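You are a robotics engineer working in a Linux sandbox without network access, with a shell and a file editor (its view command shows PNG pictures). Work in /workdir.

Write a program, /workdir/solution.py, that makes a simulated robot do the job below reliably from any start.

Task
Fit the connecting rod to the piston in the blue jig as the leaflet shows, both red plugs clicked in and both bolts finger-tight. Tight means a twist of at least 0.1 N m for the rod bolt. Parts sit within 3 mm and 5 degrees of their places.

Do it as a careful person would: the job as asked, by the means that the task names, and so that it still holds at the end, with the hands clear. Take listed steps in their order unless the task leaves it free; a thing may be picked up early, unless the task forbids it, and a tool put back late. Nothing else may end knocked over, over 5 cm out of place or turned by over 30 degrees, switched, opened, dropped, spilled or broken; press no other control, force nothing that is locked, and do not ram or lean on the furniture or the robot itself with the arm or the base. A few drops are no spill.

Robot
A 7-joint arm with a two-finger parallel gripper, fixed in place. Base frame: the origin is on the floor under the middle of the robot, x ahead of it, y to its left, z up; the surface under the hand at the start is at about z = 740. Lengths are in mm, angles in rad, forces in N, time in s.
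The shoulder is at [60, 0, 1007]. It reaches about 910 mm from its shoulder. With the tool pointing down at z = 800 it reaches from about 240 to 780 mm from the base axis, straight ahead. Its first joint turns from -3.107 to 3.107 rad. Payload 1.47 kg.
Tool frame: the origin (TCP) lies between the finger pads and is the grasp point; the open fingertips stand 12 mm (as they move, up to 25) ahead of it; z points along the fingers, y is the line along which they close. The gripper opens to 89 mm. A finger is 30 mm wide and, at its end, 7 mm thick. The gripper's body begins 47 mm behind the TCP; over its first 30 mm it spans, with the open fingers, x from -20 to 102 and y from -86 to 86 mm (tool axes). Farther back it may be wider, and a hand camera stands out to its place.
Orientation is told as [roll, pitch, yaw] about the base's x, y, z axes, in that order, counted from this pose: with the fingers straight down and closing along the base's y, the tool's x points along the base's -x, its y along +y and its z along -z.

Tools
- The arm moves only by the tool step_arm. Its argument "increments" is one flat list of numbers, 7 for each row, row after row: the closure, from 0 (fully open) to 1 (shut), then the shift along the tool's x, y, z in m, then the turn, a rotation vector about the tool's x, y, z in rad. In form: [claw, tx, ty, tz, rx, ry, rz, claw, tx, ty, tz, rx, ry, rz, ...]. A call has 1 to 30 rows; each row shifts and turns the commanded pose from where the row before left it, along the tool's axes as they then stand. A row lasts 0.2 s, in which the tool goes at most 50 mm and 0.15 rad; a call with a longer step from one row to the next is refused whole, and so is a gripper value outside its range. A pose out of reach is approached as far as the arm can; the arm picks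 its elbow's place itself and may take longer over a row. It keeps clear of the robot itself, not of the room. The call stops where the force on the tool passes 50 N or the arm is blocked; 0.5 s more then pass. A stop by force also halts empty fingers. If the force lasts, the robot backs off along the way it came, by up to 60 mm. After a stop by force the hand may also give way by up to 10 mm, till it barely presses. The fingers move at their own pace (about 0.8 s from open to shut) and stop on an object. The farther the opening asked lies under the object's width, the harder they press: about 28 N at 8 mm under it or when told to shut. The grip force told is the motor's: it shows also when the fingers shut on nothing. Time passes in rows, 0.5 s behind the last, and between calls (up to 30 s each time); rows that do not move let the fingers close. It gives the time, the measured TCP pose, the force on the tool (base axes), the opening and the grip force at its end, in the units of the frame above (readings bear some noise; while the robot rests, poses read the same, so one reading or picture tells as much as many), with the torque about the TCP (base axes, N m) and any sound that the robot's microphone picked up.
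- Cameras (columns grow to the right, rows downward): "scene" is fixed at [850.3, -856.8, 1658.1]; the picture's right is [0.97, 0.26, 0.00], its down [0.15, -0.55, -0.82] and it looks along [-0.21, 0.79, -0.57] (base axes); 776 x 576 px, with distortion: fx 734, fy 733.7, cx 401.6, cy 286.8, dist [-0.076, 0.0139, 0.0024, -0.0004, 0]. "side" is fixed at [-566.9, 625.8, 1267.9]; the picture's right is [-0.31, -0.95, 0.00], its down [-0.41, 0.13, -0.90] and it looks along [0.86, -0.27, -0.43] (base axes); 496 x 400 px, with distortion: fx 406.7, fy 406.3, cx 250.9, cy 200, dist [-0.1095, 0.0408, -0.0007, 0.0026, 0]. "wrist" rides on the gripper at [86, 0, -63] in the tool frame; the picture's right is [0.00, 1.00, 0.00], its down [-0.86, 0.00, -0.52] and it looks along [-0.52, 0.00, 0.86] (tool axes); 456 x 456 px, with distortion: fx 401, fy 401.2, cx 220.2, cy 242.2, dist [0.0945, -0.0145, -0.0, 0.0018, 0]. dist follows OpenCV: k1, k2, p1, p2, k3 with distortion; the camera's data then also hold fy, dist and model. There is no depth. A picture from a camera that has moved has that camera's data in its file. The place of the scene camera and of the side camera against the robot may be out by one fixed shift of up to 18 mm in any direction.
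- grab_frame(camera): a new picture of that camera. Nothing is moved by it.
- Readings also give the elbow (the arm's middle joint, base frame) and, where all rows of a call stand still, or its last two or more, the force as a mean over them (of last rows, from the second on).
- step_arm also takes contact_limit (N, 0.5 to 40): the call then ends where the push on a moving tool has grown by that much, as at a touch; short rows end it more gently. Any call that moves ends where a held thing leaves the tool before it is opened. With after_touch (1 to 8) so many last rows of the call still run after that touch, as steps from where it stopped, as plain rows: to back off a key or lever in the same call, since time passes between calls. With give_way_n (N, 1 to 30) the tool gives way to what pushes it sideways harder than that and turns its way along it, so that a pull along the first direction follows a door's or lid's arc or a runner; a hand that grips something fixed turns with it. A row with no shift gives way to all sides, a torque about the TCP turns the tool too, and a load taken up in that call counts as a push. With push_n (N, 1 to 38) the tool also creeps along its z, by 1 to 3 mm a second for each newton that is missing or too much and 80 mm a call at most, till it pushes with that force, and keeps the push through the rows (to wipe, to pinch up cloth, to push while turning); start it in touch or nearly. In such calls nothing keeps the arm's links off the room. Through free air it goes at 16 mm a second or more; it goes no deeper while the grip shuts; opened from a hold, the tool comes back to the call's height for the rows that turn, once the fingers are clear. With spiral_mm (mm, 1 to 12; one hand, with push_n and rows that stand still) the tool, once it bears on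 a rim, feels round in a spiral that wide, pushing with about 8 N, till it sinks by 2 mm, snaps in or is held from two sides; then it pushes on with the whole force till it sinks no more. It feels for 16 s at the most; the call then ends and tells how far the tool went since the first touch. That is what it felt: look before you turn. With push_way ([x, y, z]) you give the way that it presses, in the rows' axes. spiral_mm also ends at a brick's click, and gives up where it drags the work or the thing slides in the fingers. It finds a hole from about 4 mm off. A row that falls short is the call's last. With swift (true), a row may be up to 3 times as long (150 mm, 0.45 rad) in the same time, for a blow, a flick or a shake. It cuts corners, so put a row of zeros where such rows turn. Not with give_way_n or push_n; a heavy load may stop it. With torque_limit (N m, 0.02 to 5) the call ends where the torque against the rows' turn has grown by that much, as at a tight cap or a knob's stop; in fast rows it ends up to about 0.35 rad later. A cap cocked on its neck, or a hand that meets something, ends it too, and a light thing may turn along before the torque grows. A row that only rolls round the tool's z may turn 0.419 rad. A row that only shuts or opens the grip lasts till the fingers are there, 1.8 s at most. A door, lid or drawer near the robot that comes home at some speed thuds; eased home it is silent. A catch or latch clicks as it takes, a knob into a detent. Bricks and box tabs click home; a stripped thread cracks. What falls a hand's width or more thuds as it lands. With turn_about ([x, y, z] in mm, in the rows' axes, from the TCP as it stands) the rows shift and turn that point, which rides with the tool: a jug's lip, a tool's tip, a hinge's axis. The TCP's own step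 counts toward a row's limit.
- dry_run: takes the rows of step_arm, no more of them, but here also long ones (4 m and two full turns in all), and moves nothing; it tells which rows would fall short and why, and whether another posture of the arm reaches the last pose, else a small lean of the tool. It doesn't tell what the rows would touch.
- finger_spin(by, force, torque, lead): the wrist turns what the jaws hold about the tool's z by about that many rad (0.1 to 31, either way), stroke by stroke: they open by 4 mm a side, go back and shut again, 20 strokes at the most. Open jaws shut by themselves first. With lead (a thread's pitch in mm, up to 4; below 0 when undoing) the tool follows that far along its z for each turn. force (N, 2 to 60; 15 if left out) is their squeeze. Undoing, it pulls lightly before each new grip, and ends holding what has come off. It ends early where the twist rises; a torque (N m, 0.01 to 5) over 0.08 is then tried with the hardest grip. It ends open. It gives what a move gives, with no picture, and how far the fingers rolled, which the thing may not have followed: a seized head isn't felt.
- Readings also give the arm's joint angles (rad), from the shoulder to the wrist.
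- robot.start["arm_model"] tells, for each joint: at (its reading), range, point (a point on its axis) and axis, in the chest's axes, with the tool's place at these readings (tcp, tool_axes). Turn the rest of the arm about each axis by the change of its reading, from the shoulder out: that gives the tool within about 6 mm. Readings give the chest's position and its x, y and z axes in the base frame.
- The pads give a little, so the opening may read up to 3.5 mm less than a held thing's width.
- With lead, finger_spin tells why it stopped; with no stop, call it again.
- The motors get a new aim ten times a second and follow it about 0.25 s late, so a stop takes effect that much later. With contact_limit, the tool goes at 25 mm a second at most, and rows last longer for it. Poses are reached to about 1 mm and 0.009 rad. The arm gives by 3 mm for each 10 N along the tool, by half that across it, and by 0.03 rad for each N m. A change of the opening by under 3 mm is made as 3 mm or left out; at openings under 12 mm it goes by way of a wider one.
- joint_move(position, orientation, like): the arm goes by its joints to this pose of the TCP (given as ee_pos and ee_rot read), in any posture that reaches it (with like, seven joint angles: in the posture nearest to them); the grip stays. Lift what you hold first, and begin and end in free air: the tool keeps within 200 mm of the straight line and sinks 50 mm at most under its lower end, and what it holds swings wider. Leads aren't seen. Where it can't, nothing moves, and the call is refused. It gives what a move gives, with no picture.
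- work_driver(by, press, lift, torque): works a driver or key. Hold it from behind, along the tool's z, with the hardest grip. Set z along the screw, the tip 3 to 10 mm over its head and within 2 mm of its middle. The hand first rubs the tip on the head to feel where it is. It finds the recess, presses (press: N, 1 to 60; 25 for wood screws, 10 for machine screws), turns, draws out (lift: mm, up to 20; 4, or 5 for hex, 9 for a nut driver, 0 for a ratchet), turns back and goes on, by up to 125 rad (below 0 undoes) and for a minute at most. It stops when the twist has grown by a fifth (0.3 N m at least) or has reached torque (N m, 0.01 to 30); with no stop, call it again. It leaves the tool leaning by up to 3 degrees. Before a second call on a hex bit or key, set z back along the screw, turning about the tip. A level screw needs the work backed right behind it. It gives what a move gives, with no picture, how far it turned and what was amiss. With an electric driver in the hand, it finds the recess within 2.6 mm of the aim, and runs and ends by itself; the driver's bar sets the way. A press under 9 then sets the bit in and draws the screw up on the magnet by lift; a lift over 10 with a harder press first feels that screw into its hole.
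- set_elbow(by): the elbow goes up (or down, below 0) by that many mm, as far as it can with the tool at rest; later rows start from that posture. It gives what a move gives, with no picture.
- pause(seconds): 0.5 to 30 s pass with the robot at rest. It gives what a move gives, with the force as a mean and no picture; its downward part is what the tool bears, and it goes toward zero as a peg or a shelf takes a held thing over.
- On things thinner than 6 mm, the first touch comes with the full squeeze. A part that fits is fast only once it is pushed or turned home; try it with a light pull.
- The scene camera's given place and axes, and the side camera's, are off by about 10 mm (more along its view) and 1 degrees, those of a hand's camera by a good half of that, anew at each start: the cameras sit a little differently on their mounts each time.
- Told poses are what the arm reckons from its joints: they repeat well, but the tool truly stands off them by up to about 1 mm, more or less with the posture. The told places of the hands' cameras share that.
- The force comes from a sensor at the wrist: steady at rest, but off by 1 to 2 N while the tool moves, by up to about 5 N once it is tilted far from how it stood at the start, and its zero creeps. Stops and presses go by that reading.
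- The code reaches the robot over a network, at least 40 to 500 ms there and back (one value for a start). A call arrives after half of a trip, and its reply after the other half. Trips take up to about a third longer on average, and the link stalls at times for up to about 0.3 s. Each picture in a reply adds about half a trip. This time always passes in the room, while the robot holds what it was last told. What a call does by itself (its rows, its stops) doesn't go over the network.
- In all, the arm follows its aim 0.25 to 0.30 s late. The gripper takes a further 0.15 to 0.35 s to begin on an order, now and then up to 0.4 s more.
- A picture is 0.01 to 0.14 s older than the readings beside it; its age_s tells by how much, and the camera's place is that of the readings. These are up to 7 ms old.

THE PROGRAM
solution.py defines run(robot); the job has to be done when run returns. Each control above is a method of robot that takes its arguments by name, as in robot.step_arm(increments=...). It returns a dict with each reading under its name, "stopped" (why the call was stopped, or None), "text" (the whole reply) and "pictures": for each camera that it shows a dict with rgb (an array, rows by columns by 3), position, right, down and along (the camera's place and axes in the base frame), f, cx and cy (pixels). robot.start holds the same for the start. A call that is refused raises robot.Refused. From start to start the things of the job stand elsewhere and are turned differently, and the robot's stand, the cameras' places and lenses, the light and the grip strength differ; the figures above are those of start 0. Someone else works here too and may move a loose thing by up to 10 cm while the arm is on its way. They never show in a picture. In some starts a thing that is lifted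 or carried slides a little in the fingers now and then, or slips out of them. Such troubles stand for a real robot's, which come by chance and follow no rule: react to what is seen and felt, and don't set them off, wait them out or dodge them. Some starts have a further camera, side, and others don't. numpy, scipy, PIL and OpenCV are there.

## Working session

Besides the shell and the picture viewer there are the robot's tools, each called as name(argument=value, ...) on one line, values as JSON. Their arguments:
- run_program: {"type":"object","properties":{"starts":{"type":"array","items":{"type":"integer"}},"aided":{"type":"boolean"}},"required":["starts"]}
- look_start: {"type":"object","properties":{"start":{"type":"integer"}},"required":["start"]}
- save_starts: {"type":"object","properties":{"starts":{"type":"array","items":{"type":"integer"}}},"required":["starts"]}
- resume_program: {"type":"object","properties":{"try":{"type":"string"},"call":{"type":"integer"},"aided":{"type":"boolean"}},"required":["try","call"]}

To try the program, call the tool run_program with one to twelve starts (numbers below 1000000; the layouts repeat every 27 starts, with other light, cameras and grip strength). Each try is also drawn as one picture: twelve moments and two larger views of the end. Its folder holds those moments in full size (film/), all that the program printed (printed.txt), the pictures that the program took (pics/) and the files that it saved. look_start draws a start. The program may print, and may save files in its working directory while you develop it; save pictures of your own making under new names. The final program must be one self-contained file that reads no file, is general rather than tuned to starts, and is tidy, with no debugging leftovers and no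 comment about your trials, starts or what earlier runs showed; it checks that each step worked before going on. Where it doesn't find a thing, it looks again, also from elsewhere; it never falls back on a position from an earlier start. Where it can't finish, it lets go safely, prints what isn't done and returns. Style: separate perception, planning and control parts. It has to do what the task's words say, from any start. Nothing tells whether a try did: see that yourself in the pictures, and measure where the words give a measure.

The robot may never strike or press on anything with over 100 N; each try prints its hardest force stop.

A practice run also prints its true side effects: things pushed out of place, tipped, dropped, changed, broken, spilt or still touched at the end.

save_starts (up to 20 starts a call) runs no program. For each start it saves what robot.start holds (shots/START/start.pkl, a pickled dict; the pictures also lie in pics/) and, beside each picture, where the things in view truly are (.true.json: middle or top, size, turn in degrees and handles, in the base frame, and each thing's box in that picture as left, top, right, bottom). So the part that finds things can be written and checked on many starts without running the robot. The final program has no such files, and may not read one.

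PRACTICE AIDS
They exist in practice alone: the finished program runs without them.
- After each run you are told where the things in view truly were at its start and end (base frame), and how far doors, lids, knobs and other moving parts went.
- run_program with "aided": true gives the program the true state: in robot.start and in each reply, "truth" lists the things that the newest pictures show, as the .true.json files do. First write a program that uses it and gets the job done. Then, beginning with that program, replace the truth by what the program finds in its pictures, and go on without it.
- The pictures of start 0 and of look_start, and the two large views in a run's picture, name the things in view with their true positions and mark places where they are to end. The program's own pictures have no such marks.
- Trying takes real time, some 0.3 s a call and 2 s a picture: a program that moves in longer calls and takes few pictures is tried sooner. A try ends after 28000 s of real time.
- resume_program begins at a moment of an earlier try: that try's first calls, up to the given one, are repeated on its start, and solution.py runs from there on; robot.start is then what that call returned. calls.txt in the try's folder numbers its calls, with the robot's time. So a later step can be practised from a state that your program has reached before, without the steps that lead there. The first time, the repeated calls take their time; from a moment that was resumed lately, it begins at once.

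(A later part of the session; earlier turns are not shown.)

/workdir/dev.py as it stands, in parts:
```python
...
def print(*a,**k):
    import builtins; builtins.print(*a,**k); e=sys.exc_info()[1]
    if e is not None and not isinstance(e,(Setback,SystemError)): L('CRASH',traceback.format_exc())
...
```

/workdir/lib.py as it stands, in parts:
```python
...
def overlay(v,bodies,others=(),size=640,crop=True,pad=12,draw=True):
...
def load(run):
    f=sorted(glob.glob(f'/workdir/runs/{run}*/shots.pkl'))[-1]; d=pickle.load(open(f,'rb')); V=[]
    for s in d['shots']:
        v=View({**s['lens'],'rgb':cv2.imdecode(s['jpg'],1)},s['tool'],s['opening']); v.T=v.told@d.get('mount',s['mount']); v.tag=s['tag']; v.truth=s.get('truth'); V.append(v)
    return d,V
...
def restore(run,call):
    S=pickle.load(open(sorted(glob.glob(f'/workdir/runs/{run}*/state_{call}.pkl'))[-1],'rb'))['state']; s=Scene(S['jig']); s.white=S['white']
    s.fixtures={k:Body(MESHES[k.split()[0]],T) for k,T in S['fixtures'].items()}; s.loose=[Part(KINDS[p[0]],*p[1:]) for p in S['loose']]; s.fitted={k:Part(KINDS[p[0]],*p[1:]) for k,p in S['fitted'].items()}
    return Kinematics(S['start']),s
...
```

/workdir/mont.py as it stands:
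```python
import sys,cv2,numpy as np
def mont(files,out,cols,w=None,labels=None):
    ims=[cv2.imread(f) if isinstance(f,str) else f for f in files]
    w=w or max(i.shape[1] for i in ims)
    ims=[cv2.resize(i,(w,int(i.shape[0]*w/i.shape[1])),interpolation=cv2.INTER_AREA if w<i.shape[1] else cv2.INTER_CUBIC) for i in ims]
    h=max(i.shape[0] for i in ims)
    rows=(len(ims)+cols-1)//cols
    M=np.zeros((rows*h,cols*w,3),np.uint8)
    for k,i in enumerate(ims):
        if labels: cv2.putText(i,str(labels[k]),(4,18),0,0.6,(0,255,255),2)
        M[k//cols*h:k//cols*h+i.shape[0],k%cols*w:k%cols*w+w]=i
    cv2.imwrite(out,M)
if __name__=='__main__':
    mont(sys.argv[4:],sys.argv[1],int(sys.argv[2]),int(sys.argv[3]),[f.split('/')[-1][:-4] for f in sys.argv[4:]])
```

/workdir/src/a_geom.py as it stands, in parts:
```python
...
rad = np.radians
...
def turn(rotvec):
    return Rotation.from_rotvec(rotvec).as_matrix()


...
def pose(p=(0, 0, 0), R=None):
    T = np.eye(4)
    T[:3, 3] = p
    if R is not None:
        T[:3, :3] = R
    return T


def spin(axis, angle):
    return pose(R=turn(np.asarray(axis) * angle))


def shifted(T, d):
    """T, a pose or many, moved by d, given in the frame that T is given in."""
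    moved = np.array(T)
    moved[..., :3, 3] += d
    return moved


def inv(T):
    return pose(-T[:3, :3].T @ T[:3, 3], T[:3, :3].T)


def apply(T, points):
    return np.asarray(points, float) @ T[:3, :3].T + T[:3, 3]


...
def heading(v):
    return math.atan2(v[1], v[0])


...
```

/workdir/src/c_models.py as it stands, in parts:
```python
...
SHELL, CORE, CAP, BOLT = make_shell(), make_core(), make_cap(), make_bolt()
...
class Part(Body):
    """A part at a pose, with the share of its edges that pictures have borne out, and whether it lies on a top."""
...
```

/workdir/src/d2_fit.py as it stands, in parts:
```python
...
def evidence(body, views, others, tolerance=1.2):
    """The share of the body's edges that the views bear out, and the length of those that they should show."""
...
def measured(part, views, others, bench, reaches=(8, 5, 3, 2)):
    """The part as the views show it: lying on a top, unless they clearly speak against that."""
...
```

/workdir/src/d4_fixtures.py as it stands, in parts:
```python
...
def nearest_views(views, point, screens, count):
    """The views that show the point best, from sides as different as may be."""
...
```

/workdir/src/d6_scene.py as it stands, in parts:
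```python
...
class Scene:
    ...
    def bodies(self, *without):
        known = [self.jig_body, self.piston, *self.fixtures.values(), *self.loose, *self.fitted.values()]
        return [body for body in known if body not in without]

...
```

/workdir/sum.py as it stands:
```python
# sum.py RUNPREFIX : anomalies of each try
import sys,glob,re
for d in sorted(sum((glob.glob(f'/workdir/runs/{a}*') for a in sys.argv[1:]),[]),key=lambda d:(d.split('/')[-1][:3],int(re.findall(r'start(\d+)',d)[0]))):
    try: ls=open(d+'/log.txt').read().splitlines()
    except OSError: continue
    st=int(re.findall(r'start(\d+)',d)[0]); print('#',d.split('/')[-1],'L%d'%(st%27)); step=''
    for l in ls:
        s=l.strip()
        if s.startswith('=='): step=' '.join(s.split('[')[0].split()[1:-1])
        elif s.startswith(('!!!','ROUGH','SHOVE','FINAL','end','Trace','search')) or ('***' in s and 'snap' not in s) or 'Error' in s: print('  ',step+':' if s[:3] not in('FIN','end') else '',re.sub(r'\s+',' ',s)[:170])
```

run_program(starts=[144,145,146,147])

```text
start 144: the program ran to its end; ended at 2174 s after 972 calls; force stops 1, the hardest at 59 N; side effects: none; picture: runs/069_start144/film.png
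truly, at the start (base frame, mm): connecting rod middle [440.0, 461.0, 831.0], turned -53.0 degrees; rod bearing cap middle [604.0, 227.0, 757.0], turned 35.0 degrees; bare piston middle [337.0, 563.0, 790.0], turned -45.0 degrees; gudgeon pin middle [135.0, 583.0, 761.0], turned -6.0 degrees; bearing shell middle [705.0, 295.0, 753.0], turned -107.0 degrees; bearing shell middle [628.0, 318.0, 753.0], turned -61.0 degrees; yellow transit core middle [493.0, 412.0, 771.0], turned 150.0 degrees; dowel sleeve middle [251.0, 612.0, 748.0], turned -52.0 degrees; dowel sleeve middle [345.0, 408.0, 748.0], turned 89.0 degrees; red pin plug middle [173.0, 684.0, 767.0], turned 128.0 degrees; red pin plug middle [463.0, 294.0, 767.0], turned 133.0 degrees; rod bolt middle [155.0, 816.0, 747.0], turned 118.0 degrees; rod bolt middle [534.0, 564.0, 746.0], turned 130.0 degrees; wide parts board middle [185.0, 701.0, 759.0], turned -45.0 degrees
truly, at the end (base frame, mm): connecting rod middle [336.0, 563.0, 859.0], turned -46.0 degrees; rod bearing cap middle [336.0, 563.0, 953.0], turned -45.0 degrees; bare piston middle [336.0, 563.0, 790.0], turned -43.0 degrees; gudgeon pin middle [337.0, 562.0, 801.0], turned 137.0 degrees; bearing shell middle [336.0, 563.0, 923.0], turned -46.0 degrees; bearing shell middle [336.0, 562.0, 949.0], turned -46.0 degrees; yellow transit core middle [336.0, 563.0, 935.0], turned 134.0 degrees; dowel sleeve middle [362.0, 588.0, 937.0], turned 117.0 degrees; dowel sleeve middle [310.0, 537.0, 937.0], turned 153.0 degrees; red pin plug middle [309.0, 588.0, 801.0], turned -133.0 degrees; red pin plug middle [363.0, 538.0, 801.0], turned 47.0 degrees; rod bolt middle [310.0, 537.0, 947.0], turned -65.0 degrees; rod bolt middle [363.0,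 588.0, 947.0], turned 161.0 degrees; orange rod stand middle [448.0, 467.0, 816.0], turned -53.0 degrees
rod: it is needed once more, to rake the bolt out
rear bolt: there is no way to take the bolt
rear bolt: there is no way to take the bolt
rear bolt: there is no way to take the bolt
All parts are fitted.

start 145: the program ran to its end; ended at 1784 s after 802 calls; force stops 0; side effects: none; picture: runs/069_start145/film.png
truly, at the start (base frame, mm): 
truly, at the end (base frame, mm): connecting rod middle [492.0, -54.0, 859.0], turned -136.0 degrees; rod bearing cap middle [492.0, -54.0, 953.0], turned -135.0 degrees; bare piston middle [492.0, -54.0, 790.0], turned -135.0 degrees; gudgeon pin middle [493.0, -53.0, 801.0], turned 44.0 degrees; bearing shell middle [492.0, -54.0, 923.0], turned 44.0 degrees; bearing shell middle [492.0, -54.0, 949.0], turned -136.0 degrees; yellow transit core middle [492.0, -54.0, 935.0], turned 44.0 degrees; dowel sleeve middle [518.0, -80.0, 937.0], turned -49.0 degrees; dowel sleeve middle [466.0, -28.0, 937.0], turned -8.0 degrees; red pin plug middle [519.0, -28.0, 801.0], turned 135.0 degrees; red pin plug middle [466.0, -79.0, 801.0], turned -45.0 degrees; rod bolt middle [467.0, -28.0, 947.0], turned -6.0 degrees; rod bolt middle [518.0, -80.0, 947.0], turned 79.0 degrees; orange rod stand middle [368.0, -138.0, 816.0], turned -141.0 degrees; narrow parts board middle [294.0, -230.0, 753.0], turned -134.0 degrees; wide parts board middle [631.0, 118.0, 759.0], turned -138.0 degrees
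lower shell: the shell did not come up
All parts are fitted.

start 146: the program ran to its end; ended at 1619 s after 760 calls; force stops 0; side effects: none; picture: runs/069_start146/film.png
truly, at the start (base frame, mm): connecting rod middle [552.0, 68.0, 831.0], turned -44.0 degrees; rod bearing cap middle [811.0, -97.0, 757.0], turned 64.0 degrees; bare piston middle [478.0, 209.0, 790.0], turned -45.0 degrees; gudgeon pin middle [490.0, 384.0, 753.0], turned 164.0 degrees; bearing shell middle [879.0, -69.0, 753.0], turned 132.0 degrees; bearing shell middle [769.0, -13.0, 753.0], turned -31.0 degrees; yellow transit core middle [834.0, 29.0, 768.0], turned -58.0 degrees; dowel sleeve middle [232.0, 279.0, 756.0], turned 126.0 degrees; dowel sleeve middle [661.0, 188.0, 748.0], turned 55.0 degrees; red pin plug middle [316.0, 309.0, 767.0], turned 130.0 degrees; red pin plug middle [588.0, -62.0, 767.0], turned 131.0 degrees; rod bolt middle [432.0, 127.0, 754.0], turned -151.0 degrees; rod bolt middle [348.0, 275.0, 755.0], turned -11.0 degrees; orange rod stand middle [559.0, 75.0, 816.0], turned -44.0 degrees
truly, at the end (base frame, mm): connecting rod middle [478.0, 209.0, 859.0], turned -46.0 degrees; rod bearing cap middle [478.0, 209.0, 953.0], turned 135.0 degrees; bare piston middle [478.0, 209.0, 790.0], turned -45.0 degrees; bearing shell middle [478.0, 209.0, 923.0], turned -46.0 degrees; bearing shell middle [477.0, 209.0, 949.0], turned -46.0 degrees; yellow transit core middle [478.0, 209.0, 935.0], turned 134.0 degrees; red pin plug middle [452.0, 235.0, 801.0], turned -135.0 degrees; red pin plug middle [504.0, 183.0, 801.0], turned 45.0 degrees; rod bolt middle [504.0, 235.0, 947.0], turned -102.0 degrees; rod bolt middle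 [452.0, 184.0, 947.0], turned 147.0 degrees; orange rod stand middle [559.0, 75.0, 816.0], turned -44.0 degrees; wide parts board middle [328.0, 326.0, 759.0], turned -43.0 degrees
rear sleeve: the arm was stopped on its way (the held thing left the tool)
All parts are fitted.

start 147: the program ran to its end; ended at 2076 s after 874 calls; force stops 0; side effects: none; picture: runs/069_start147/film.png
truly, at the start (base frame, mm): 
truly, at the end (base frame, mm): connecting rod middle [442.0, 315.0, 859.0], turned -46.0 degrees; rod bearing cap middle [443.0, 315.0, 953.0], turned -45.0 degrees; bare piston middle [443.0, 315.0, 790.0], turned -45.0 degrees; gudgeon pin middle [442.0, 316.0, 801.0], turned 135.0 degrees; bearing shell middle [443.0, 314.0, 949.0], turned -46.0 degrees; yellow transit core middle [443.0, 314.0, 935.0], turned 135.0 degrees; dowel sleeve middle [468.0, 341.0, 937.0], turned 155.0 degrees; red pin plug middle [417.0, 341.0, 801.0], turned 45.0 degrees; red pin plug middle [469.0, 289.0, 801.0], turned 45.0 degrees; rod bolt middle [367.0, 577.0, 747.0], turned -31.0 degrees; rod bolt middle [469.0, 341.0, 947.0], turned 157.0 degrees; wide parts board middle [291.0, 453.0, 759.0], turned -45.0 degrees; orange rod stand middle [534.0, 191.0, 816.0], turned -56.0 degrees; rod leaflet middle [83.0, 704.0, 873.0], turned -45.0 degrees
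lower shell: the jaws did not close on the shell as they should
dev stop
```

```bash
cd /workdir; python sum.py 069; tail -60 runs/069_start147/log.txt | grep -v "^      confirm" | cut -c1-200
```

```text
# 069_start144 L9
   rod: SHOVE? stuck False bolt [-310.7 39.2 8.6] lying 0.44 25s
   rod: SHOVE? stuck True bolt [144.3 129.4 8.1] lying 0.41 21s
   rod: SHOVE bolt [144.3 129.4 8.1] lying 0.41 ('[138.5 111. 145. ] tilt 16 lean -1 cam -39', 24.0, array([97., 0.])) 56s
   rod: search None [235.7 140.5 6.4]
   rod: SHOVE? stuck False bolt [-310.7 39.2 8.6] lying 0.44 27s
   rod: SHOVE? stuck True bolt [211.6 155.1 8. ] lying 0.46 22s
   rod: !!! it is needed once more, to rake the bolt out [c184 p46]
   rod: SHOVE? stuck False bolt [-310.7 39.2 8.6] lying 0.44 30s
   rod: SHOVE? stuck True bolt [211.6 155.1 8. ] lying 0.46 25s
   rod: SHOVE bolt [211.6 155.1 8. ] lying 0.46 None 8s
   rod: SHOVE bolt [211.6 155.1 8. ] lying 0.46 None 204s
   right plug: search plug [ 280.5 -102. 29.3]
   rear sleeve: !!! the arm was stopped on its way (the force on the tool passed its limit at 59 N (the readings are from after the stop)) [c359 p78]
   rear sleeve: search None None
   rear bolt: ROUGH ('[-309.1 48.7 34.5] tilt 35 lean 4 cam 164', 'w 48.0 op 52', 'STAGE [438.2 -54.7 8.2]') 29s
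   rear bolt: ROUGH None 24s
   rear bolt: SHOVE bolt [211. 155.2 8.1] lying 0.44 None 186s
   rear bolt: !!! there is no way to take the bolt [c698 p150]
   rear bolt: ROUGH None 24s
   rear bolt: SHOVE bolt [211.2 155.2 8.1] lying 0.44 None 184s
   rear bolt: !!! there is no way to take the bolt [c707 p152]
   rear bolt: ROUGH None 25s
   rear bolt: SHOVE bolt [211. 155.3 8.1] lying 0.44 None 174s
   rear bolt: !!! there is no way to take the bolt [c716 p154]
   rear bolt: ROUGH None 24s
   rear bolt: SHOVE bolt [210.9 155.3 8.1] lying 0.45 ('[238.1 123.8 23.5] tilt 14 lean -2 cam -116', 88.0, array([ 86., -23.])) 182s
   rear bolt: search bolt [280.5 135. 6.4]
   rear bolt: ROUGH ('[289.8 127.4 32.2] tilt 25 lean -2 cam -58', 'w 24.0 op 28', 'STAGE [379.4 -69.6 8.2]') 26s
   rear bolt: SHOVE bolt [288. 128.7 7.9] lying 0.44 ('[289. 123.2 32.1] tilt 55 lean -53 cam 47', 0.0, array([ 50., -29.])) 28s
   rear bolt: search bolt [320.7 109. 6.3]
   front bolt: search bolt [439.3 -68.3 5.4]
    end [c972 p200] clock 2174 real 3444 cpu 1635
# 069_start145 L10
   rod: SHOVE? stuck False bolt [ 91.1 101.7 8.2] lying 0.47 28s
   lower shell: !!! the shell did not come up [c371 p72]
   lower shell: search shell [508.7 40.3 57.7]
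   rear bolt: ROUGH ('[102.6 91.6 28.2] tilt 3 lean 3 cam 150', 'w 24.0 op 28', 'STAGE [450. 0.3 8.3]') 35s
   rear bolt: search bolt [460.5 -6.3 6.1]
    end [c802 p151] clock 1784 real 1801 cpu 300
# 069_start146 L11
   rod: SHOVE? stuck False shell [480. 87.2 26.9] lying 0.49 12s
   rod: SHOVE? stuck False pin [-115.1 132.1 13.6] lying 0.41 32s
   pin: ROUGH ('[-112.3 128.4 29. ] tilt 21 lean 5 cam -76', 'w 72.0 op 76', 'STAGE [380. -67. 13.7]') 33s
   pin: search pin [379.9 -67.6 14.9]
   rear sleeve: !!! the arm was stopped on its way (the held thing left the tool) [c319 p65]
   rear sleeve: search sleeve [-204.4 -85.5 98.9]
   rear sleeve: SHOVE? stuck False sleeve [-212.5 -96.6 15.9] lying 0.62 6s
   lower shell: ROUGH ('[474.3 84.8 35.5] tilt 35 lean 1 cam 24', 'w 60.0 op 64', 'STAGE [380. -67. 26.4]') 19s
    end [c760 p148] clock 1619 real 1649 cpu 365
# 069_start147 L12
   rod: SHOVE? stuck False bolt [-85.4 42.3 8.2] lying 0.55 33s
   rod: SHOVE? stuck False shell [ 65.2 107.3 26.6] lying 0.50 34s
   lower shell: ROUGH ('[77.8 94.6 41.1] tilt 12 lean -10 cam 1', 'w 36.0 op 40', 'STAGE [380. -22. 26.4]') 38s
   lower shell: !!! the jaws did not close on the shell as they should [c390 p77]
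   lower shell: SHOVE? stuck False shell [ 69.2 114.2 26.6] lying 0.59 36s
   lower shell: ROUGH ('[86.1 99.3 34.9] tilt 13 lean -12 cam 17', 'w 32.0 op 36', 'STAGE [380. -22. 26.4]') 34s
   lower shell: SHOVE shell [ 69.2 114.2 26.6] lying 0.53 ('[ 50. 106.1 30.3] tilt 28 lean 9 cam -23', 0.0, array([ 51., -14.])) 30s
   lower shell: search shell [115.6 101.8 13.4]
   lower shell: ROUGH ('[101.4 89.3 29.2] tilt 4 lean -2 cam -2', 'w 28.0 op 32', 'STAGE [380. -22. 26.4]') 30s
   lower shell: SHOVE shell [ 84.2 105.2 26.6] lying 0.57 ('[79.4 88.6 40.6] tilt 25 lean -12 cam 154', 0.0, array([35., -0.])) 25s
   lower shell: search shell [116.3 105.2 13.4]
   cap: search cap [402.3 -80. 17.3]
   rear bolt: ROUGH ('[-90.7 30.1 25.6] tilt 1 lean -0 cam -178', 'w 52.0 op 56', 'STAGE [447. -77.2 8.3]') 39s
   front bolt: search bolt None
   front bolt: !!! no bolt is to be seen [c874 p183]
    end [c874 p183] clock 2076 real 2482 cpu 991
  left [ -0.4  -5.9 295.2] F[-0.3  0.6  0.1] op 32.0  [c591 p120]
  check 0.66 [ 0.2 -0.1  0.3] r[ 0.   0.2 -0.3]  [c597 p122]
== cap 0.0 [c597 p122] clock 1463 real 1818 cpu 780
  confirm False cap [402.3 -80.    0.3] lying 0.56 by 0.0 mm 0.0 deg [c604 p124]
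  search cap [402.3 -80.   17.3]
    review 6 new: cap [500.3 -64.3   0.4] lying 0.59 doubts [[285.0, -85.0], [237.0, -19.0], [267.0, -85.0], [291.0, -70.0], [300.0, -91.0], [237.0, 2.0], [342.0, 107.0], [567.0, -55.0], [288.0, -103.
  confirm True cap [500.4 -64.4   0.5] lying 0.51 by 0.2 mm 0.0 deg [c630 p132]
  plan ('[500.4 -64.5  53.9] tilt 0 lean -0 cam 30', 'w 24.0 op 37', '') 0s
  picked op 24.1 refit 0.0 mm 0.2 deg [c639 p134]
  carried [ -0.   -0.2 251. ] tilt 0 lean 0 cam 90 gap 1.5 op 32.0 [c642 p134]
  pads 0.67 [-0.3 -0.2] -0.2 deg  p135
  jig seen [-0.2  0.3  0.2]
  touch 4 [  0.    0.5 258.1] F[-0.4  0.4 -1.8] op 24.1 the force on the tool changed by as much as w to go 11.5 [c646 p135]
  advanced short 7.0 [  0.    0.5 258.1] F[-0.4  0.4 -1.8] op 24.1 the force on the tool changed by as much as w [c646 p135]
  spiral 5 3 moved [-0.5 -0.3 -8.6] [ -0.5   0.1 249.5] F[-0.8 -0.4  1.7] op 24.1 it sank and bears again, or is held from two  [c647 p135]
  pads 0.66 [-0.1 -0.1] -0.1 deg  p136
  left [ -0.4  -0.1 293.7] F[-0.7  0.3 -0. ] op 32.0  [c651 p136]
  check 0.64 [-0.3  0.4 -0.2] r[-0.1 -0.1 -0.1]  [c658 p138]
  check 0.65 [ 0.3 -0.1 -0.7] r[ 0.  -0.7 -1.1]  [c666 p140]
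== rear bolt 0.0 [c666 p140] clock 1601 real 1979 cpu 820
  confirm True bolt [-85.3  42.3   8.3] lying 0.50 by 0.2 mm 0.4 deg [c676 p142]
  plan None 1s
  ROUGH ('[-90.7  30.1  25.6] tilt 1 lean -0 cam -178', 'w 52.0 op 56', 'STAGE [447.  -77.2   8.3]') 39s
  picked op 49.3 refit 0.9 mm 0.0 deg [c686 p144]
  carried [445.  -63.9  25. ] tilt 1 lean -0 cam 32 gap 0 op 56.0 [c691 p144]
  touch 4 [444.4 -63.9  26.2] F[-0.8  0.8  0.7] op 49.3 the force on the tool changed by as much as w to go 6.2 [c693 p144]
  advanced short 1.2 [444.4 -63.9  26.2] F[-0.8  0.8  0.7] op 49.3 the force on the tool changed by as much as w [c693 p144]
  left [445.2 -64.   71.5] F[-0.5  0.8  0.1] op 56.4  [c695 p144]
  confirm True bolt [446.2 -78.2   8.5] lying 0.57 by 1.2 mm 1.2 deg [c702 p146]
  plan ('[458.4 -96.7  29.1] tilt 8 lean 0 cam 123', 'w 13.6 op 27', '') 0s
  picked op 13.3 refit 0.4 mm 0.1 deg [c711 p148]
  carried [-17.7  36.5 253.1] tilt 75 lean 0 cam 180 gap 8 op 21.6 [c714 p148]
  pads 0.60 [ 0.4 -2.3] 9.1 deg  p149
  carried [-21.1  37.2 254.9] tilt 84 lean 0 cam 176 gap 13 op 21.6 [c717 p149]
  jig seen [-0.5  0.2 -0.3]
  advanced short -0.6 [-21.4  37.  254. ] F[-0.2  1.3 -0.1] op 13.3  [c721 p150]
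  left [-21.9  37.5 299. ] F[ 0.1  0.8 -0.3] op 22.1  [c723 p150]
  check 0.47 [-0.1 -0.2  5.1] r[ 0.1 -0.8  0. ]  [c731 p152]
  jig seen [ 0.  -0.1 -0.1]
  advanced short 0.1 [ -0.   36.3 252.7] F[-0.3  0.6 -0.1] op 22.1  [c736 p153]
  stroke False q7 2.08 [ -0.   36.8 253. ] F[-0.   0.8  0.4] op 22.1  4.6 s real 10
  stroke False q7 2.09 [ -0.1  36.8 252.7] F[-0.4  0.5  0. ] op 21.8  4.9 s real 11
  stroke False q7 2.09 [ -0.5  36.4 252.7] F[-0.6  0.6 -0.1] op 21.8  4.3 s real 7
  stroke False q7 2.09 [  0.5  36.3 252.2] F[-0.3  0.6  0.1] op 21.1  4.2 s real 9
  stroke False q7 2.09 [  0.3  36.7 253. ] F[-0.3  1.   0. ] op 21.1  4.4 s real 8
  stroke False q7 2.08 [  0.3  36.8 253.1] F[-0.6  0.8  0.4] op 21.1  4.9 s real 9
  stroke True q7 -1.54 [  0.2  36.8 252.8] F[-0.8  0.7  0.1] op 21.1  3.4 s real 7
  stroke True q7 -1.46 [  0.7  36.9 252.8] F[-0.9  0.7  0.4] op 22.4  3.1 s real 5
  screw True None [  0.4  36.5 252.3] F[-0.5  0.6 -0.2] op 22.4  [c755 p153]
  check 0.49 [ 0.4 -0.1  0.2] r[ 0.   0.2 -0. ]  [c763 p155]
== front bolt 0.0 [c763 p155] clock 1824 real 2212 cpu 869
  search bolt None
    fixtures stand [151. -34.] wide board [-205.  -10.] narrow board [291.   6.] leaflet [-530.   20.] 4s
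    review 16 new:  doubts [[285.0, -88.0], [-198.0, -31.0], [270.0, -82.0], [-183.0, -25.0], [-78.0, -49.0], [198.0, -88.0], [-90.0, -34.0], [282.0, -70.0], [-81.0, -67.0], [-252.0, 158.0], [462.0, 1
    review 3 new:  doubts [[288.0, -82.0], [273.0, -88.0], [294.0, -97.0], [306.0, -118.0], [177.0, -100.0], [324.0, -118.0], [210.0, -172.0], [288.0, 5.0], [294.0, -43.0], [258.0, -118.0], [282.0, -6
    review 3 new:  doubts [[-201.0, -31.0], [-183.0, -31.0], [-312.0, -37.0]] lacking ['bolt'] 3s [c849 p177]
    review 3 new:  doubts [[288.0, -79.0], [273.0, -85.0], [201.0, -28.0], [204.0, -10.0], [204.0, -46.0], [282.0, -43.0], [183.0, -97.0], [192.0, -58.0], [189.0, -82.0], [303.0, -88.0]] lacking ['bol
    review 3 new:  doubts [[-201.0, -31.0], [-183.0, -31.0]] lacking ['bolt'] 3s [c874 p183]
  !!! no bolt is to be seen [c874 p183]
end [c874 p183] clock 2076 real 2482 cpu 991
```

```bash
cd /workdir && export OMP_NUM_THREADS=1 OPENBLAS_NUM_THREADS=1 && head -8 runs/069_start147/log.txt | cut -c1-900; grep "review 16" runs/069_start147/log.txt | cut -c1-500; sed -n 1,54p lib.py; cat src/d4_fixtures.py | sed -n 1,104p
```

```text
cal [ 0.1  0.  -0.5] r[ 0.   0.  -0.2] mount [-5.4  7.7 -2.2] r[-0.1  0.6 -1.2] 20
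fixtures stand [150. -33.] wide board [-205.  -10.] narrow board [291.   6.] leaflet [-530.   21.] 4s
cal [-0.1  0.1 -0.1] r[ 0.   0.1 -0.1] mount [-5.3  7.6 -2.1] r[-0.1  0.6 -1.1] 25
fixtures stand [151. -33.] wide board [-205.  -10.] narrow board [291.   6.] leaflet [-530.   21.] 5s
review 25 new: core [461.5  75.8  28.4] lying 0.54; plug [-205.   -29.9   26.7] z[ 1. -0. -0.] 0.47; plug [291.6 -83.8  27. ] z[-1.   -0.01 -0.  ] 0.44; pin [ -46.6 -121.2   13.5] lying 0.50; cap [402.3 -80.    0.3] lying 0.56; sleeve [-101.8 -124.1    7.8] lying 0.53; bolt [-85.4  42.3   8.2] lying 0.55; sleeve [-93.5 115.8   8. ] lying 0.43; shell [392.4  48.6   0.4] lying 0.56; shell [ 65.2 107.3  26.6] lying 0.50 doubts [[489.0, 110.0], [-252.0, 140.0], [153.0, -49.0], [60.0, -76.0], [-60.0, 74.0], [-420.0, 107.0], [195.0, -64.0], [-237.0, 134.0], [342.0, -103.0], [198.0, -40.0], [291.0, -43.0], [-438.0, 113.0], [-252.0, 158.0], [-309.0, -64.0]] lacking ['bolt'] 118s [c93 p24]
  confirm True core [462.1  75.3  28.5] lying 0.46 by 0.8 mm 0.3 deg [c104 p27]
review 3 new:  doubts [[417.0, 158.0], [522.0, 158.0], [573.0, 158.0], [540.0, 158.0], [435.0, 158.0], [504.0, 158.0], [462.0, 158.0], [486.0, 158.0], [399.0, 158.0], [591.0, 158.0], [558.0, 152.0]] lacking ['bolt'] 21s [c104 p27]
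review 3 new:  doubts [[-246.0, 137.0], [-246.0, 158.0], [-162.0, 158.0], [-204.0, 158.0], [-228.0, 119.0], [-228.0, 158.0], [-294.0, 158.0], [-183.0, 158.0], [-276.0, 158.0], [-261.0, 152.0], [-312.0, 158.0], [-393.0, 158.0], [-228.0, 137.0], [-354.0, 158.0]] lacking ['bolt'] 30s [c117 p30]
    review 16 new:  doubts [[285.0, -88.0], [-198.0, -31.0], [270.0, -82.0], [-183.0, -25.0], [-78.0, -49.0], [198.0, -88.0], [-90.0, -34.0], [282.0, -70.0], [-81.0, -67.0], [-252.0, 158.0], [462.0, 158.0], [-249.0, 140.0], [-30.0, -91.0], [279.0, -103.0]] lacking ['bolt'] 51s [c825 p171]
# offline development helpers
import time,json,pickle,sys,glob,os
ORDER=sorted(glob.glob('/workdir/src/*.py'))
exec(compile(''.join(open(n).read() for n in ORDER),'ALL','exec'))
exec(open('/workdir/truthlib.py').read())
from mont import mont
np.set_printoptions(precision=2,suppress=True,linewidth=170)
def views_of(f,D=np.eye(4)):
    V=[]
    for s in pickle.load(open(f,'rb')):
        if 'wrist' in s['pictures']:
            d=s['pose']; v=View(s['pictures']['wrist'],pose(d['ee_pos'],Rotation.from_euler('xyz',d['ee_rot']).as_matrix()@TOOL_DOWN),d['opening']); v.T=v.told@D; v.tag=s.get('tag'); V.append(v)
    return V
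def bgr(v,g=.75): return np.clip(255*(v.rgb[...,::-1]/255.)**g,0,255).astype(np.uint8)
def overlay(v,bodies,others=(),size=640,crop=True,pad=12,draw=True):
    os_=[Outline(v,b,[*others,*[x for x in bodies if x is not b]]) for b in bodies]
    uv=np.concatenate([o.uv for o in os_]) if crop else np.array([[pad,pad],v.size-pad])
    if not len(uv): uv=np.array([[pad,pad],v.size-pad])
    c=(uv.min(0)+uv.max(0))/2; r=(uv.max(0)-uv.min(0)).max()/2+pad; s=size/(2*r)
    g=-1 if v.T[2,1]>0 else 1
    M=np.array([[g*s,0,size/2-g*s*c[0]],[0,g*s,size/2-g*s*c[1]]])
    im=cv2.warpAffine(bgr(v),M,(size,size),flags=cv2.INTER_CUBIC)
    if draw:
      for o in os_:
        for p in o.uv@M[:,:2].T+M[:,2]: cv2.circle(im,(int(p[0]*8),int(p[1]*8)),7,(0,255,0),-1,cv2.LINE_AA,3)
    return im
def load(run):
    f=sorted(glob.glob(f'/workdir/runs/{run}*/shots.pkl'))[-1]; d=pickle.load(open(f,'rb')); V=[]
    for s in d['shots']:
        v=View({**s['lens'],'rgb':cv2.imdecode(s['jpg'],1)},s['tool'],s['opening']); v.T=v.told@d.get('mount',s['mount']); v.tag=s['tag']; v.truth=s.get('truth'); V.append(v)
    return d,V
KINDS={k.name:k for k in STOCK}
def scene_of(st):
    J,F,P=pickle.load(open(f'/workdir/v/scene_{st}.pkl','rb')); M={'stand':STAND,'wide board':WIDE_BOARD,'narrow board':NARROW_BOARD,'leaflet':LEAFLET}
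    fixed={n:Body(M[n],T) for n,T in F.items()}; fixed.update(jig=Body(JIG,J),piston=Body(PISTON,J),room=Body(ROOM,J))
    parts=[Part(KINDS[n],T) for n,T in P if apply(inv(J),T[:3,3])[0]>-400 and apply(inv(J),T[:3,3])[0]<610][:11]+[Part(ROD,F['stand']@pose([0,0,STAND_HEIGHT]))]
    for p in parts:
        T=laid_down(p,J[2,3],rad(25),3.5)
        if T is not None: p.T,p.lying=T,True
    return Kinematics(pickle.load(open(f'/workdir/shots/{st}/start.pkl','rb'))),J,fixed,parts
def desc(T,jig):
    L=inv(jig)@T; return 'tilt %2.0f lean %3.0f cam %4.0f'%(np.degrees(np.arccos(np.clip(-L[2,2],-1,1))),np.degrees(np.arcsin(L[2,1])),np.degrees(heading(L[:3,0])))
def state_at(st,name):
    K,jig,fixed,parts=scene_of(st); done=[]
    for n,seat in assembly(jig).items():
        c=[p for p in parts if p.kind is seat.kind]
        if seat.kind is SHELL: c.sort(key=lambda p:-p.T[2,2]*seat.T[2,2])
        if seat.kind is PLUG: c.sort(key=lambda p:-p.T[:3,2]@seat.T[:3,2])
        parts.remove(c[0])
        if n==name: return jig,Space(K,[*fixed.values(),*parts,*done]),c[0],seat
        done.append(Part(seat.kind,seat.T))
def plan_transfer(space,jig,part,seat,b):
    t=Transfer(space,jig,part,seat,b); return t.has_way_in and (t.by_grips() or t.anyhow())
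MESHES={'jig':JIG,'piston':PISTON,'stand':STAND,'wide':WIDE_BOARD,'narrow':NARROW_BOARD,'leaflet':LEAFLET}
class Clues:
    """What a view shows besides the known bodies: edges, sorted by their direction, and colours."""

    DIRECTIONS = 8

    def __init__(self, view, white, solid, flat):
        """Things may lie on the flat bodies, but not on the solid ones."""
        self.view, self.tints = view, view.tints - white
        known = cv2.dilate(view.silhouette([*solid, *view.fingers]).astype(np.uint8), np.ones((5, 5)))
        self.open = (known == 0) & ~view.silhouette([Body(s, body.T) for body in flat for s in body.mesh.solids[1:]])
        for body in flat:
            Outline(view, body, [other for other in flat if other is not body]).draw(known, 4)
        self.unknown = known == 0
        gx, gy = view.gradients
        xx, xy, yy = (np.einsum("ijk,ijk->ij", a, b) for a, b in ((gx, gx), (gx, gy), (gy, gy)))
        floor = 1.0 + np.median(np.sqrt(xx + yy))
        self.edges = []
        for angle in np.arange(self.DIRECTIONS) * np.pi / self.DIRECTIONS:
            across = np.maximum(xx * math.cos(angle) ** 2 + xy * math.sin(2 * angle) + yy * math.sin(angle) ** 2, 0)
            clear = np.maximum(np.sqrt(across) - 1.5 * np.sqrt(np.abs(xx + yy - across)) - floor, 0) * self.unknown
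            self.edges.append(cv2.GaussianBlur(cv2.dilate(clear / (clear + 6), np.ones((3, 3))), (0, 0), 1.0))
        self.edges = np.array(self.edges)

    def explain(self, body):
        """Takes the edges of a body that has been found out of the clues."""
        covered = cv2.dilate(self.view.silhouette([body]).astype(np.uint8), np.ones((5, 5))) > 0
        self.edges[:, covered], self.unknown[covered] = 0, False

    def support(self, body, others, shifts):
        """For each shift of the body, how far its outline runs along edges, less what chance would give."""
        outline = Outline(self.view, body, [*others, *self.view.fingers])
        some = slice(None, None, 1 + len(outline.uv) // 70)
        uv = outline.uv[some] + np.einsum("nij,sj->sni", outline.slopes[some], shifts, optimize=True)
        column, row = np.moveaxis(np.clip(np.rint(uv).astype(int), 0, self.view.size - 1), 2, 0)
        angles = np.arctan2(*outline.normals[some].T[::-1])
        direction = np.rint(angles / np.pi * self.DIRECTIONS).astype(int) % self.DIRECTIONS
        found = self.edges[direction, row, column] - np.where(self.unknown[row, column], 0.3, 0.1)
        return found @ outline.weights[some] * some.step


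def best_shift(body, clues, others, shifts):
    """The support of the body at the best of the shifts, and its pose there."""
    support = sum(clue.support(body, others, shifts) for clue in clues)
    return support.max(), shifted(body.T, shifts[np.argmax(support)])


class Chart:
    """A map of the bench as seen from above, in the jig's frame."""

    CELL = 3.0

    def __init__(self, jig):
        self.jig = jig
        xs, ys = span(-480, BENCH[1, 0] - 30, self.CELL), span(BENCH[0, 1], BENCH[1, 1], self.CELL)
        self.points = apply(jig, np.stack([*np.meshgrid(xs, ys), np.zeros((len(ys), len(xs)))], -1))

    def layers(self, views, images, masks, height):
        """What each image shows of the level at that height: NaN where its mask or its frame hides it."""
        found = []
        for view, image, mask in zip(views, images, masks):
            uv = view.project(self.points + height * Z)
            layer = sample(image.astype(np.float32), uv)
            layer[~view.within(uv) | (sample(mask.astype(np.uint8), uv) == 0)] = np.nan
            found.append(layer)
        return np.array(found)


def middle_values(layers, share=0.5):
    """The value at that share of the way from the least to the greatest of the layers; 0 where none has one."""
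    count = np.isfinite(layers).sum(0, keepdims=True)
    rank = np.floor(share * np.maximum(count - 1, 0) + 0.5).astype(int)
    return np.nan_to_num(np.take_along_axis(np.sort(layers, axis=0), rank, 0)[0])


def likeness(tints, colour, tolerance=0.2):
    return np.exp(-0.5 * np.sum(np.square(tints - TINTS[colour]), axis=-1) / tolerance ** 2)


def find_plate(chart, likely, mesh):
    """The pose, but for a half turn, in which the mesh's base plate best covers a likely patch of the chart."""
    low, high = mesh.solids[0].low, mesh.solids[0].high
    cells = np.stack(np.meshgrid(*[span(-55, 55, 1) * Chart.CELL] * 2), -1)
    best, found = 0.0, None
    for yaw in rad(span(-90, 87, 3)):
        beyond = np.max(np.abs(cells @ turn(Z * yaw)[:2, :2]) - (high - low)[:2] / 2, axis=-1)
        inside, around = beyond < 0, (beyond > 0) & (beyond < 14)
        fit = cv2.filter2D(likely, -1, inside / inside.sum() - around / around.sum(), borderType=cv2.BORDER_CONSTANT)
        _, most, _, (column, row) = cv2.minMaxLoc(fit)
        if most > best:
            best, found = most, pose(chart.points[row, column], chart.jig[:3, :3] @ turn(Z * yaw))
    return [found @ side @ pose(-(low + high) / 2 * [1, 1, 0]) for side in (np.eye(4), HALF_TURN)] if best > 0.2 else []


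def nearest_views(views, point, screens, count):
    """The views that show the point best, from sides as different as may be."""
    seeing = [view for view in views if view.sees(point[None], screens, 25)[0]]
    ways = np.array([view.position - point for view in seeing]).reshape(-1, 3)
    worth, chosen = 1 / np.linalg.norm(ways, axis=1), []
    for _ in range(min(count, len(seeing))):
        best = int(np.argmax(worth))
        chosen.append(seeing[best])
        worth *= np.minimum(0.3 + np.linalg.norm(unit(ways) - unit(ways[best]), axis=1), 1)
        worth[best] = 0
    return chosen
```

```bash
cd /workdir && export OMP_NUM_THREADS=1 OPENBLAS_NUM_THREADS=1 && cat > t72.py <<'E'
from lib import *
d,V=load('069_start147'); kin,s=restore('069_start147',93 if 0 else int(sorted(glob.glob('runs/069_start147/state_*.pkl'),key=lambda f:int(f.split('_')[-1][:-4]))[0].split('_')[-1][:-4]))
J=s.jig; p=np.array([367,577,747.]); print(apply(inv(J),p))
T=pose(R=turn(Z*rad(-31)))@BOLT.rests[0]
best=None
near=nearest_views(V[:31],p,s.bodies(),8)
for yaw in range(0,360,30):
    T=spin(Z,rad(yaw))@BOLT.rests[0]; T=shifted(T,[*(p-apply(T,BOLT.mesh.middle))[:2],J[2,3]])
    f=measured(Part(BOLT,T),near[:6],s.bodies(),J[2,3],(6,4,2,2)); print(yaw,apply(inv(J),f.middle).round(1),round(f.share,2),round(f.length),f.lying)
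    if best is None or f.share>best.share: best=f
ims=[]
for v in near:
    print(v.tag,round(np.linalg.norm(v.position-p)),evidence(best,[v],s.bodies()))
    ims.append(overlay(v,[best],s.bodies(),320,pad=35,draw=False))
cv2.imwrite('v/a.png',np.vstack([np.hstack(ims[:4]),np.hstack(ims[4:8])]))
pickle.dump(best.T,open('v/bolt147.pkl','wb'))
E
python t72.py
```

```text
[-238.38  132.79    6.58]
0 [-241.7  133.1   -1.6] 0.05 329 False
30 [-243.6  134.     6.5] 0.04 347 True
60 [-238.2  131.1    6.5] 0.08 317 True
90 [-237.6  131.6    6.5] 0.23 335 True
120 [-236.2  133.9    6.5] 0.14 366 True
150 [-235.9  127.     6.5] 0.04 331 True
180 [-234.2  137.2    6.5] 0.05 369 True
210 [-236.5  131.3    6.5] 0.05 270 True
240 [-237.2  133.8    7.4] 0.07 296 False
270 [-238.2  132.9    6.9] 0.13 315 False
300 [-235.7  131.2    6.5] 0.06 358 True
330 [-243.3  133.2    6.5] 0.05 374 True
30 _follow_up survey 225 (np.float64(0.25017775239160833), np.float64(66.87986493055462))
29 _follow_up survey 231 (np.float64(0.1860933107137161), np.float64(84.24726658860641))
28 _follow_up survey 313 (np.float64(0.16444809862908694), np.float64(59.93487862589348))
23 survey run 499 (np.float64(0.290099429265943), np.float64(36.53002418987608))
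12 _look_over_bench survey 530 (np.float64(0.19876493134062354), np.float64(47.99483089012714))
16 _look_over_bench survey 437 (np.float64(0.16456892357486766), np.float64(39.19126359441158))
15 _look_over_bench survey 381 (np.float64(0.12903988760108198), np.float64(55.59976698185575))
8 _look_over_bench survey 430 (np.float64(0.17906862402342436), np.float64(46.1623420539013))
```

View /workdir/v/a.png

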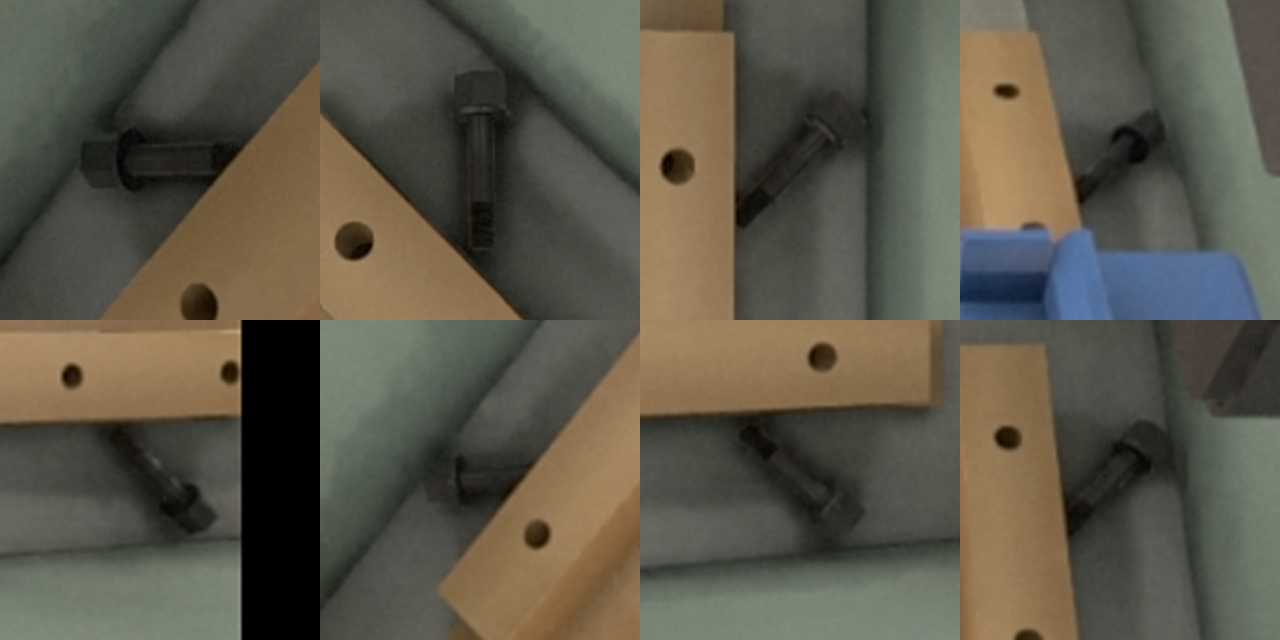

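```bash
cd /workdir && export OMP_NUM_THREADS=1 OPENBLAS_NUM_THREADS=1 && cat src/d1_view.py && cat >> t72.py <<'E'
print('fine')
for yaw in range(80,125,5):
    T=spin(Z,rad(yaw))@BOLT.rests[0]; T=shifted(T,[*(p-apply(T,BOLT.mesh.middle))[:2],J[2,3]])
    f=measured(Part(BOLT,T),near[:6],s.bodies(),J[2,3],(6,4,2,2)); print(yaw,apply(inv(J),f.middle).round(1),round(f.share,2),round(f.length),f.lying,np.degrees(heading(f.T[:3,2])).round())
    if f.share>best.share: best=f
ims=[overlay(v,[best],s.bodies(),320,pad=12) for v in near]
cv2.imwrite('v/a.png',np.vstack([np.hstack(ims[:4]),np.hstack(ims[4:8])]))
pickle.dump(best.T,open('v/bolt147.pkl','wb'))
E
python t72.py | tail -10
```

```text
# ======================================================================================
# Perception
# ======================================================================================

class View:
    """One picture, with its lens and the place of its camera."""

    def __init__(self, picture, tool=None, opening=None):
        self.rgb = picture["rgb"]
        self.focal = np.array([picture["f"], picture.get("fy", picture["f"])])
        self.centre = np.array([picture["cx"], picture["cy"]])
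        self.dist = np.array(picture.get("dist", np.zeros(5)), float)
        self.size = np.array(self.rgb.shape[1::-1])
        axes = np.array([picture["right"], picture["down"], picture["along"]]).T
        self.told = pose(picture["position"], Rotation.from_matrix(axes).as_matrix())
        self.T = self.told
        self.tool, self.opening = tool, opening
        self.fingers = [] if tool is None else fingers(tool, max(opening - PAD_GIVE, 0))

    @property
    def position(self):
        return self.T[:3, 3]

    def moved(self, tool):
        """The same camera with the tool at another pose, to tell what it would see from there."""
        view = copy.copy(self)
        view.T, view.fingers = tool @ inv(self.tool) @ self.T, fingers(tool, self.opening)
        return view

    def sees(self, points, bodies, border=12):
        seen = self.within(self.project(points), border)
        seen[seen] = ~self.hidden(points[seen], [*bodies, *self.fingers])
        return seen

    def gradients(self):
        smooth = cv2.GaussianBlur(self.rgb.astype(np.float32), (0, 0), 0.7)
        return [cv2.Scharr(smooth, -1, *d, scale=1 / 32) for d in ((1, 0), (0, 1))]

    def tints(self):
        """Logarithms of red over green and of blue over green; dark pixels count as grey."""
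        logs = np.log(cv2.GaussianBlur(self.rgb.astype(np.float32), (0, 0), 0.8) + 12)
        return logs[..., [0, 2]] - logs[..., 1:2]

    def pixels(self, local):
        """Pixels of points that are given in the camera's frame."""
        flat = np.clip(local[..., :2] / np.maximum(local[..., 2:], 1.0), -1.3, 1.3)
        x, y = flat[..., 0], flat[..., 1]
        k1, k2, p1, p2 = self.dist[:4]
        rr = x * x + y * y
        gain = 1 + rr * (k1 + rr * k2)
        bent = np.stack([x * gain + 2 * p1 * x * y + p2 * (rr + 2 * x * x),
                         y * gain + 2 * p2 * x * y + p1 * (rr + 2 * y * y)], -1)
        return bent * self.focal + self.centre

    def project(self, points):
        return self.pixels(apply(inv(self.T), points))

    def within(self, uv, border=2):
        return np.all((uv >= border) & (uv <= self.size - 1 - border), axis=-1)

    def rays(self, uv):
        uv = np.asarray(uv, float)
        flat = cv2.undistortPoints(((uv - self.centre) / self.focal).reshape(-1, 1, 2), np.eye(3), self.dist)
        return np.insert(flat.reshape(uv.shape), 2, 1, axis=-1) @ self.T[:3, :3].T

    def on_level(self, uv, z):
        rays = self.rays(uv)
        return self.position + rays * (z - self.position[2]) / np.minimum(rays[..., 2:], -1e-3)

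    def silhouette(self, bodies):
        mask = np.zeros(self.rgb.shape[:2], np.uint8)
        for body in bodies:
            local = apply(inv(self.T) @ body.T, body.mesh.triangles)
            local = local[(local[..., 2] > 5).all(1) & (np.linalg.det(local) < 0)]
            for corners in np.round(self.pixels(local) * 8).astype(np.int32):
                cv2.fillConvexPoly(mask, corners, 1, shift=3)
        return mask > 0

    def hidden(self, points, bodies, slack=0.8):
        """Which of the points lie behind one of the bodies."""
        rays = points - self.position
        hidden = np.zeros(len(points), bool)
        ranges = np.linalg.norm(rays, axis=1)
        for body in bodies:
            middle = apply(body.T, body.mesh.middle) - self.position
            nearest = np.clip(rays @ middle / ranges ** 2, 0, 1)[:, None] * rays
            near = np.flatnonzero(~hidden & (np.linalg.norm(nearest - middle, axis=1) < body.mesh.radius))
            if not len(near):
                continue
            eye = apply(inv(body.T), self.position)
            corners = body.mesh.triangles - eye
            corners = corners[np.sum(corners[:, 0] * body.mesh.normals, axis=1) < 0]
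            walls = np.cross(np.roll(corners, -1, axis=1), corners)
            volume = np.sum(walls[:, 0] * corners[:, 2], axis=1).astype(np.float32)
            local = (rays[near] @ body.T[:3, :3]).astype(np.float32)
            a, b, c = (local @ walls[:, i].T.astype(np.float32) for i in range(3))
            reach = (1 - slack / ranges[near, None]).astype(np.float32)
            hidden[near] = ((a > 0) & (b > 0) & (c > 0) & (volume < (a + b + c) * reach)).any(1)
        return hidden


def sample(image, uv):
    """Values of the image at the pixels uv, which have two leading axes."""
    return cv2.remap(image, uv.astype(np.float32), None, cv2.INTER_LINEAR, borderMode=cv2.BORDER_REPLICATE)


class Outline:
    """The edge points of a body that a view shows, and the picture's edges near each."""

    def __init__(self, view, body, others=()):
        mesh = body.mesh
        eye = apply(inv(body.T), view.position)
        faces = np.sum(mesh.sides * (eye - mesh.points), axis=2) > 0
        index = np.flatnonzero((faces[0] != faces[1]) | (mesh.sharp & faces[0]))
        to_camera = inv(view.T) @ body.T
        index = index[view.within(view.pixels(apply(to_camera, mesh.points[index])), 3)]
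        index = index[~view.hidden(apply(body.T, mesh.points[index]), [*others, body])]
        self.view, self.points = view, apply(body.T, mesh.points[index])
        local = apply(to_camera, mesh.points[index])
        self.uv = view.pixels(local)
        slopes = np.stack([view.pixels(local + 0.01 * d) - self.uv for d in view.T[:3, :3]], 2) / 0.01
        along = np.einsum("nij,nj->ni", slopes, mesh.tangents[index] @ body.T[:3, :3].T)
        self.weights = np.minimum(np.linalg.norm(along, axis=1) * mesh.lengths[index], 12) / 4
        self.normals = unit(along[:, ::-1] * [1, -1])
        self.slopes, self.pull = slopes, np.einsum("ni,nij->nj", self.normals, slopes)
        self.strokes = along * mesh.lengths[index, None]

    def draw(self, mask, width):
        ends = np.stack([self.uv - self.strokes / 2, self.uv + self.strokes / 2], 1)
        cv2.polylines(mask, np.round(ends * 8).astype(np.int32), False, 1, width, shift=3)

    def search(self, reach, keep=4):
        """Offsets along the normals and strengths (0 to 1) of the best edges within reach."""
        if not len(self.uv):
            return np.zeros((0, keep)), np.zeros((0, keep))
        steps = np.arange(-math.ceil(reach) - 1, math.ceil(reach) + 2)
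        uv = self.uv[:, None] + steps[:, None] * self.normals[:, None]
        gx, gy = (sample(g, uv) for g in self.view.gradients)
        nx, ny = self.normals.T[:, :, None, None]
        across = np.linalg.norm(gx * nx + gy * ny, axis=2)
        along = np.linalg.norm(gx * ny - gy * nx, axis=2)[:, 1:-1]
        before, peak, after = across[:, :-2], across[:, 1:-1], across[:, 2:]
        offsets = steps[1:-1] + 0.5 * (after - before) / np.maximum(2 * peak - before - after, 1e-3)
        clear = np.maximum(peak - 1.5 * along - 1.0, 0) * ((peak > before) & (peak >= after))
        best = np.argsort(-clear, axis=1)[:, :keep]
        clear = np.take_along_axis(clear, best, 1)
        return np.where(clear > 0, np.take_along_axis(offsets, best, 1), 99.0), clear / (clear + 6)

    def jacobian(self, pivot):
        """Pixels along the normals for each shift of the body and each turn about pivot."""
        return np.column_stack([self.pull, np.cross(self.points - pivot, self.pull)])


def settle(J, offsets, strengths, weights, stiffness, bias, reach):
    """The step that lays most edge points on edges, matched softly and ever more strictly.

    stiffness and bias give the prior: the cost of a step s is s' stiffness s / 2 + bias' s.
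    """
    step = np.zeros(J.shape[1])
    for sigma in np.geomspace(max(reach / 2, 0.8), 0.6, 9):
        misses = offsets - (J @ step)[:, None]
        odds = strengths * np.exp(-0.5 * (misses / sigma) ** 2)
        odds *= (weights / (odds.sum(1) + 0.25))[:, None] / sigma ** 2
        information = J.T @ (J * odds.sum(1)[:, None])
        step = np.linalg.solve(information + stiffness, J.T @ (odds * offsets).sum(1) - bias)
    return step, information


fine
80 [-237.6  131.6    6.5] 0.23 343 True 90.0
85 [-237.6  131.6    6.5] 0.23 343 True 90.0
90 [-237.6  131.6    6.5] 0.23 335 True 90.0
95 [-237.6  131.6    6.5] 0.23 343 True 90.0
100 [-237.6  131.6    6.5] 0.23 343 True 90.0
105 [-237.6  131.6    6.5] 0.23 343 True 90.0
110 [-237.6  131.6    6.5] 0.23 344 True 90.0
115 [-236.2  133.9    6.5] 0.14 366 True 102.0
120 [-236.2  133.9    6.5] 0.14 366 True 102.0
```

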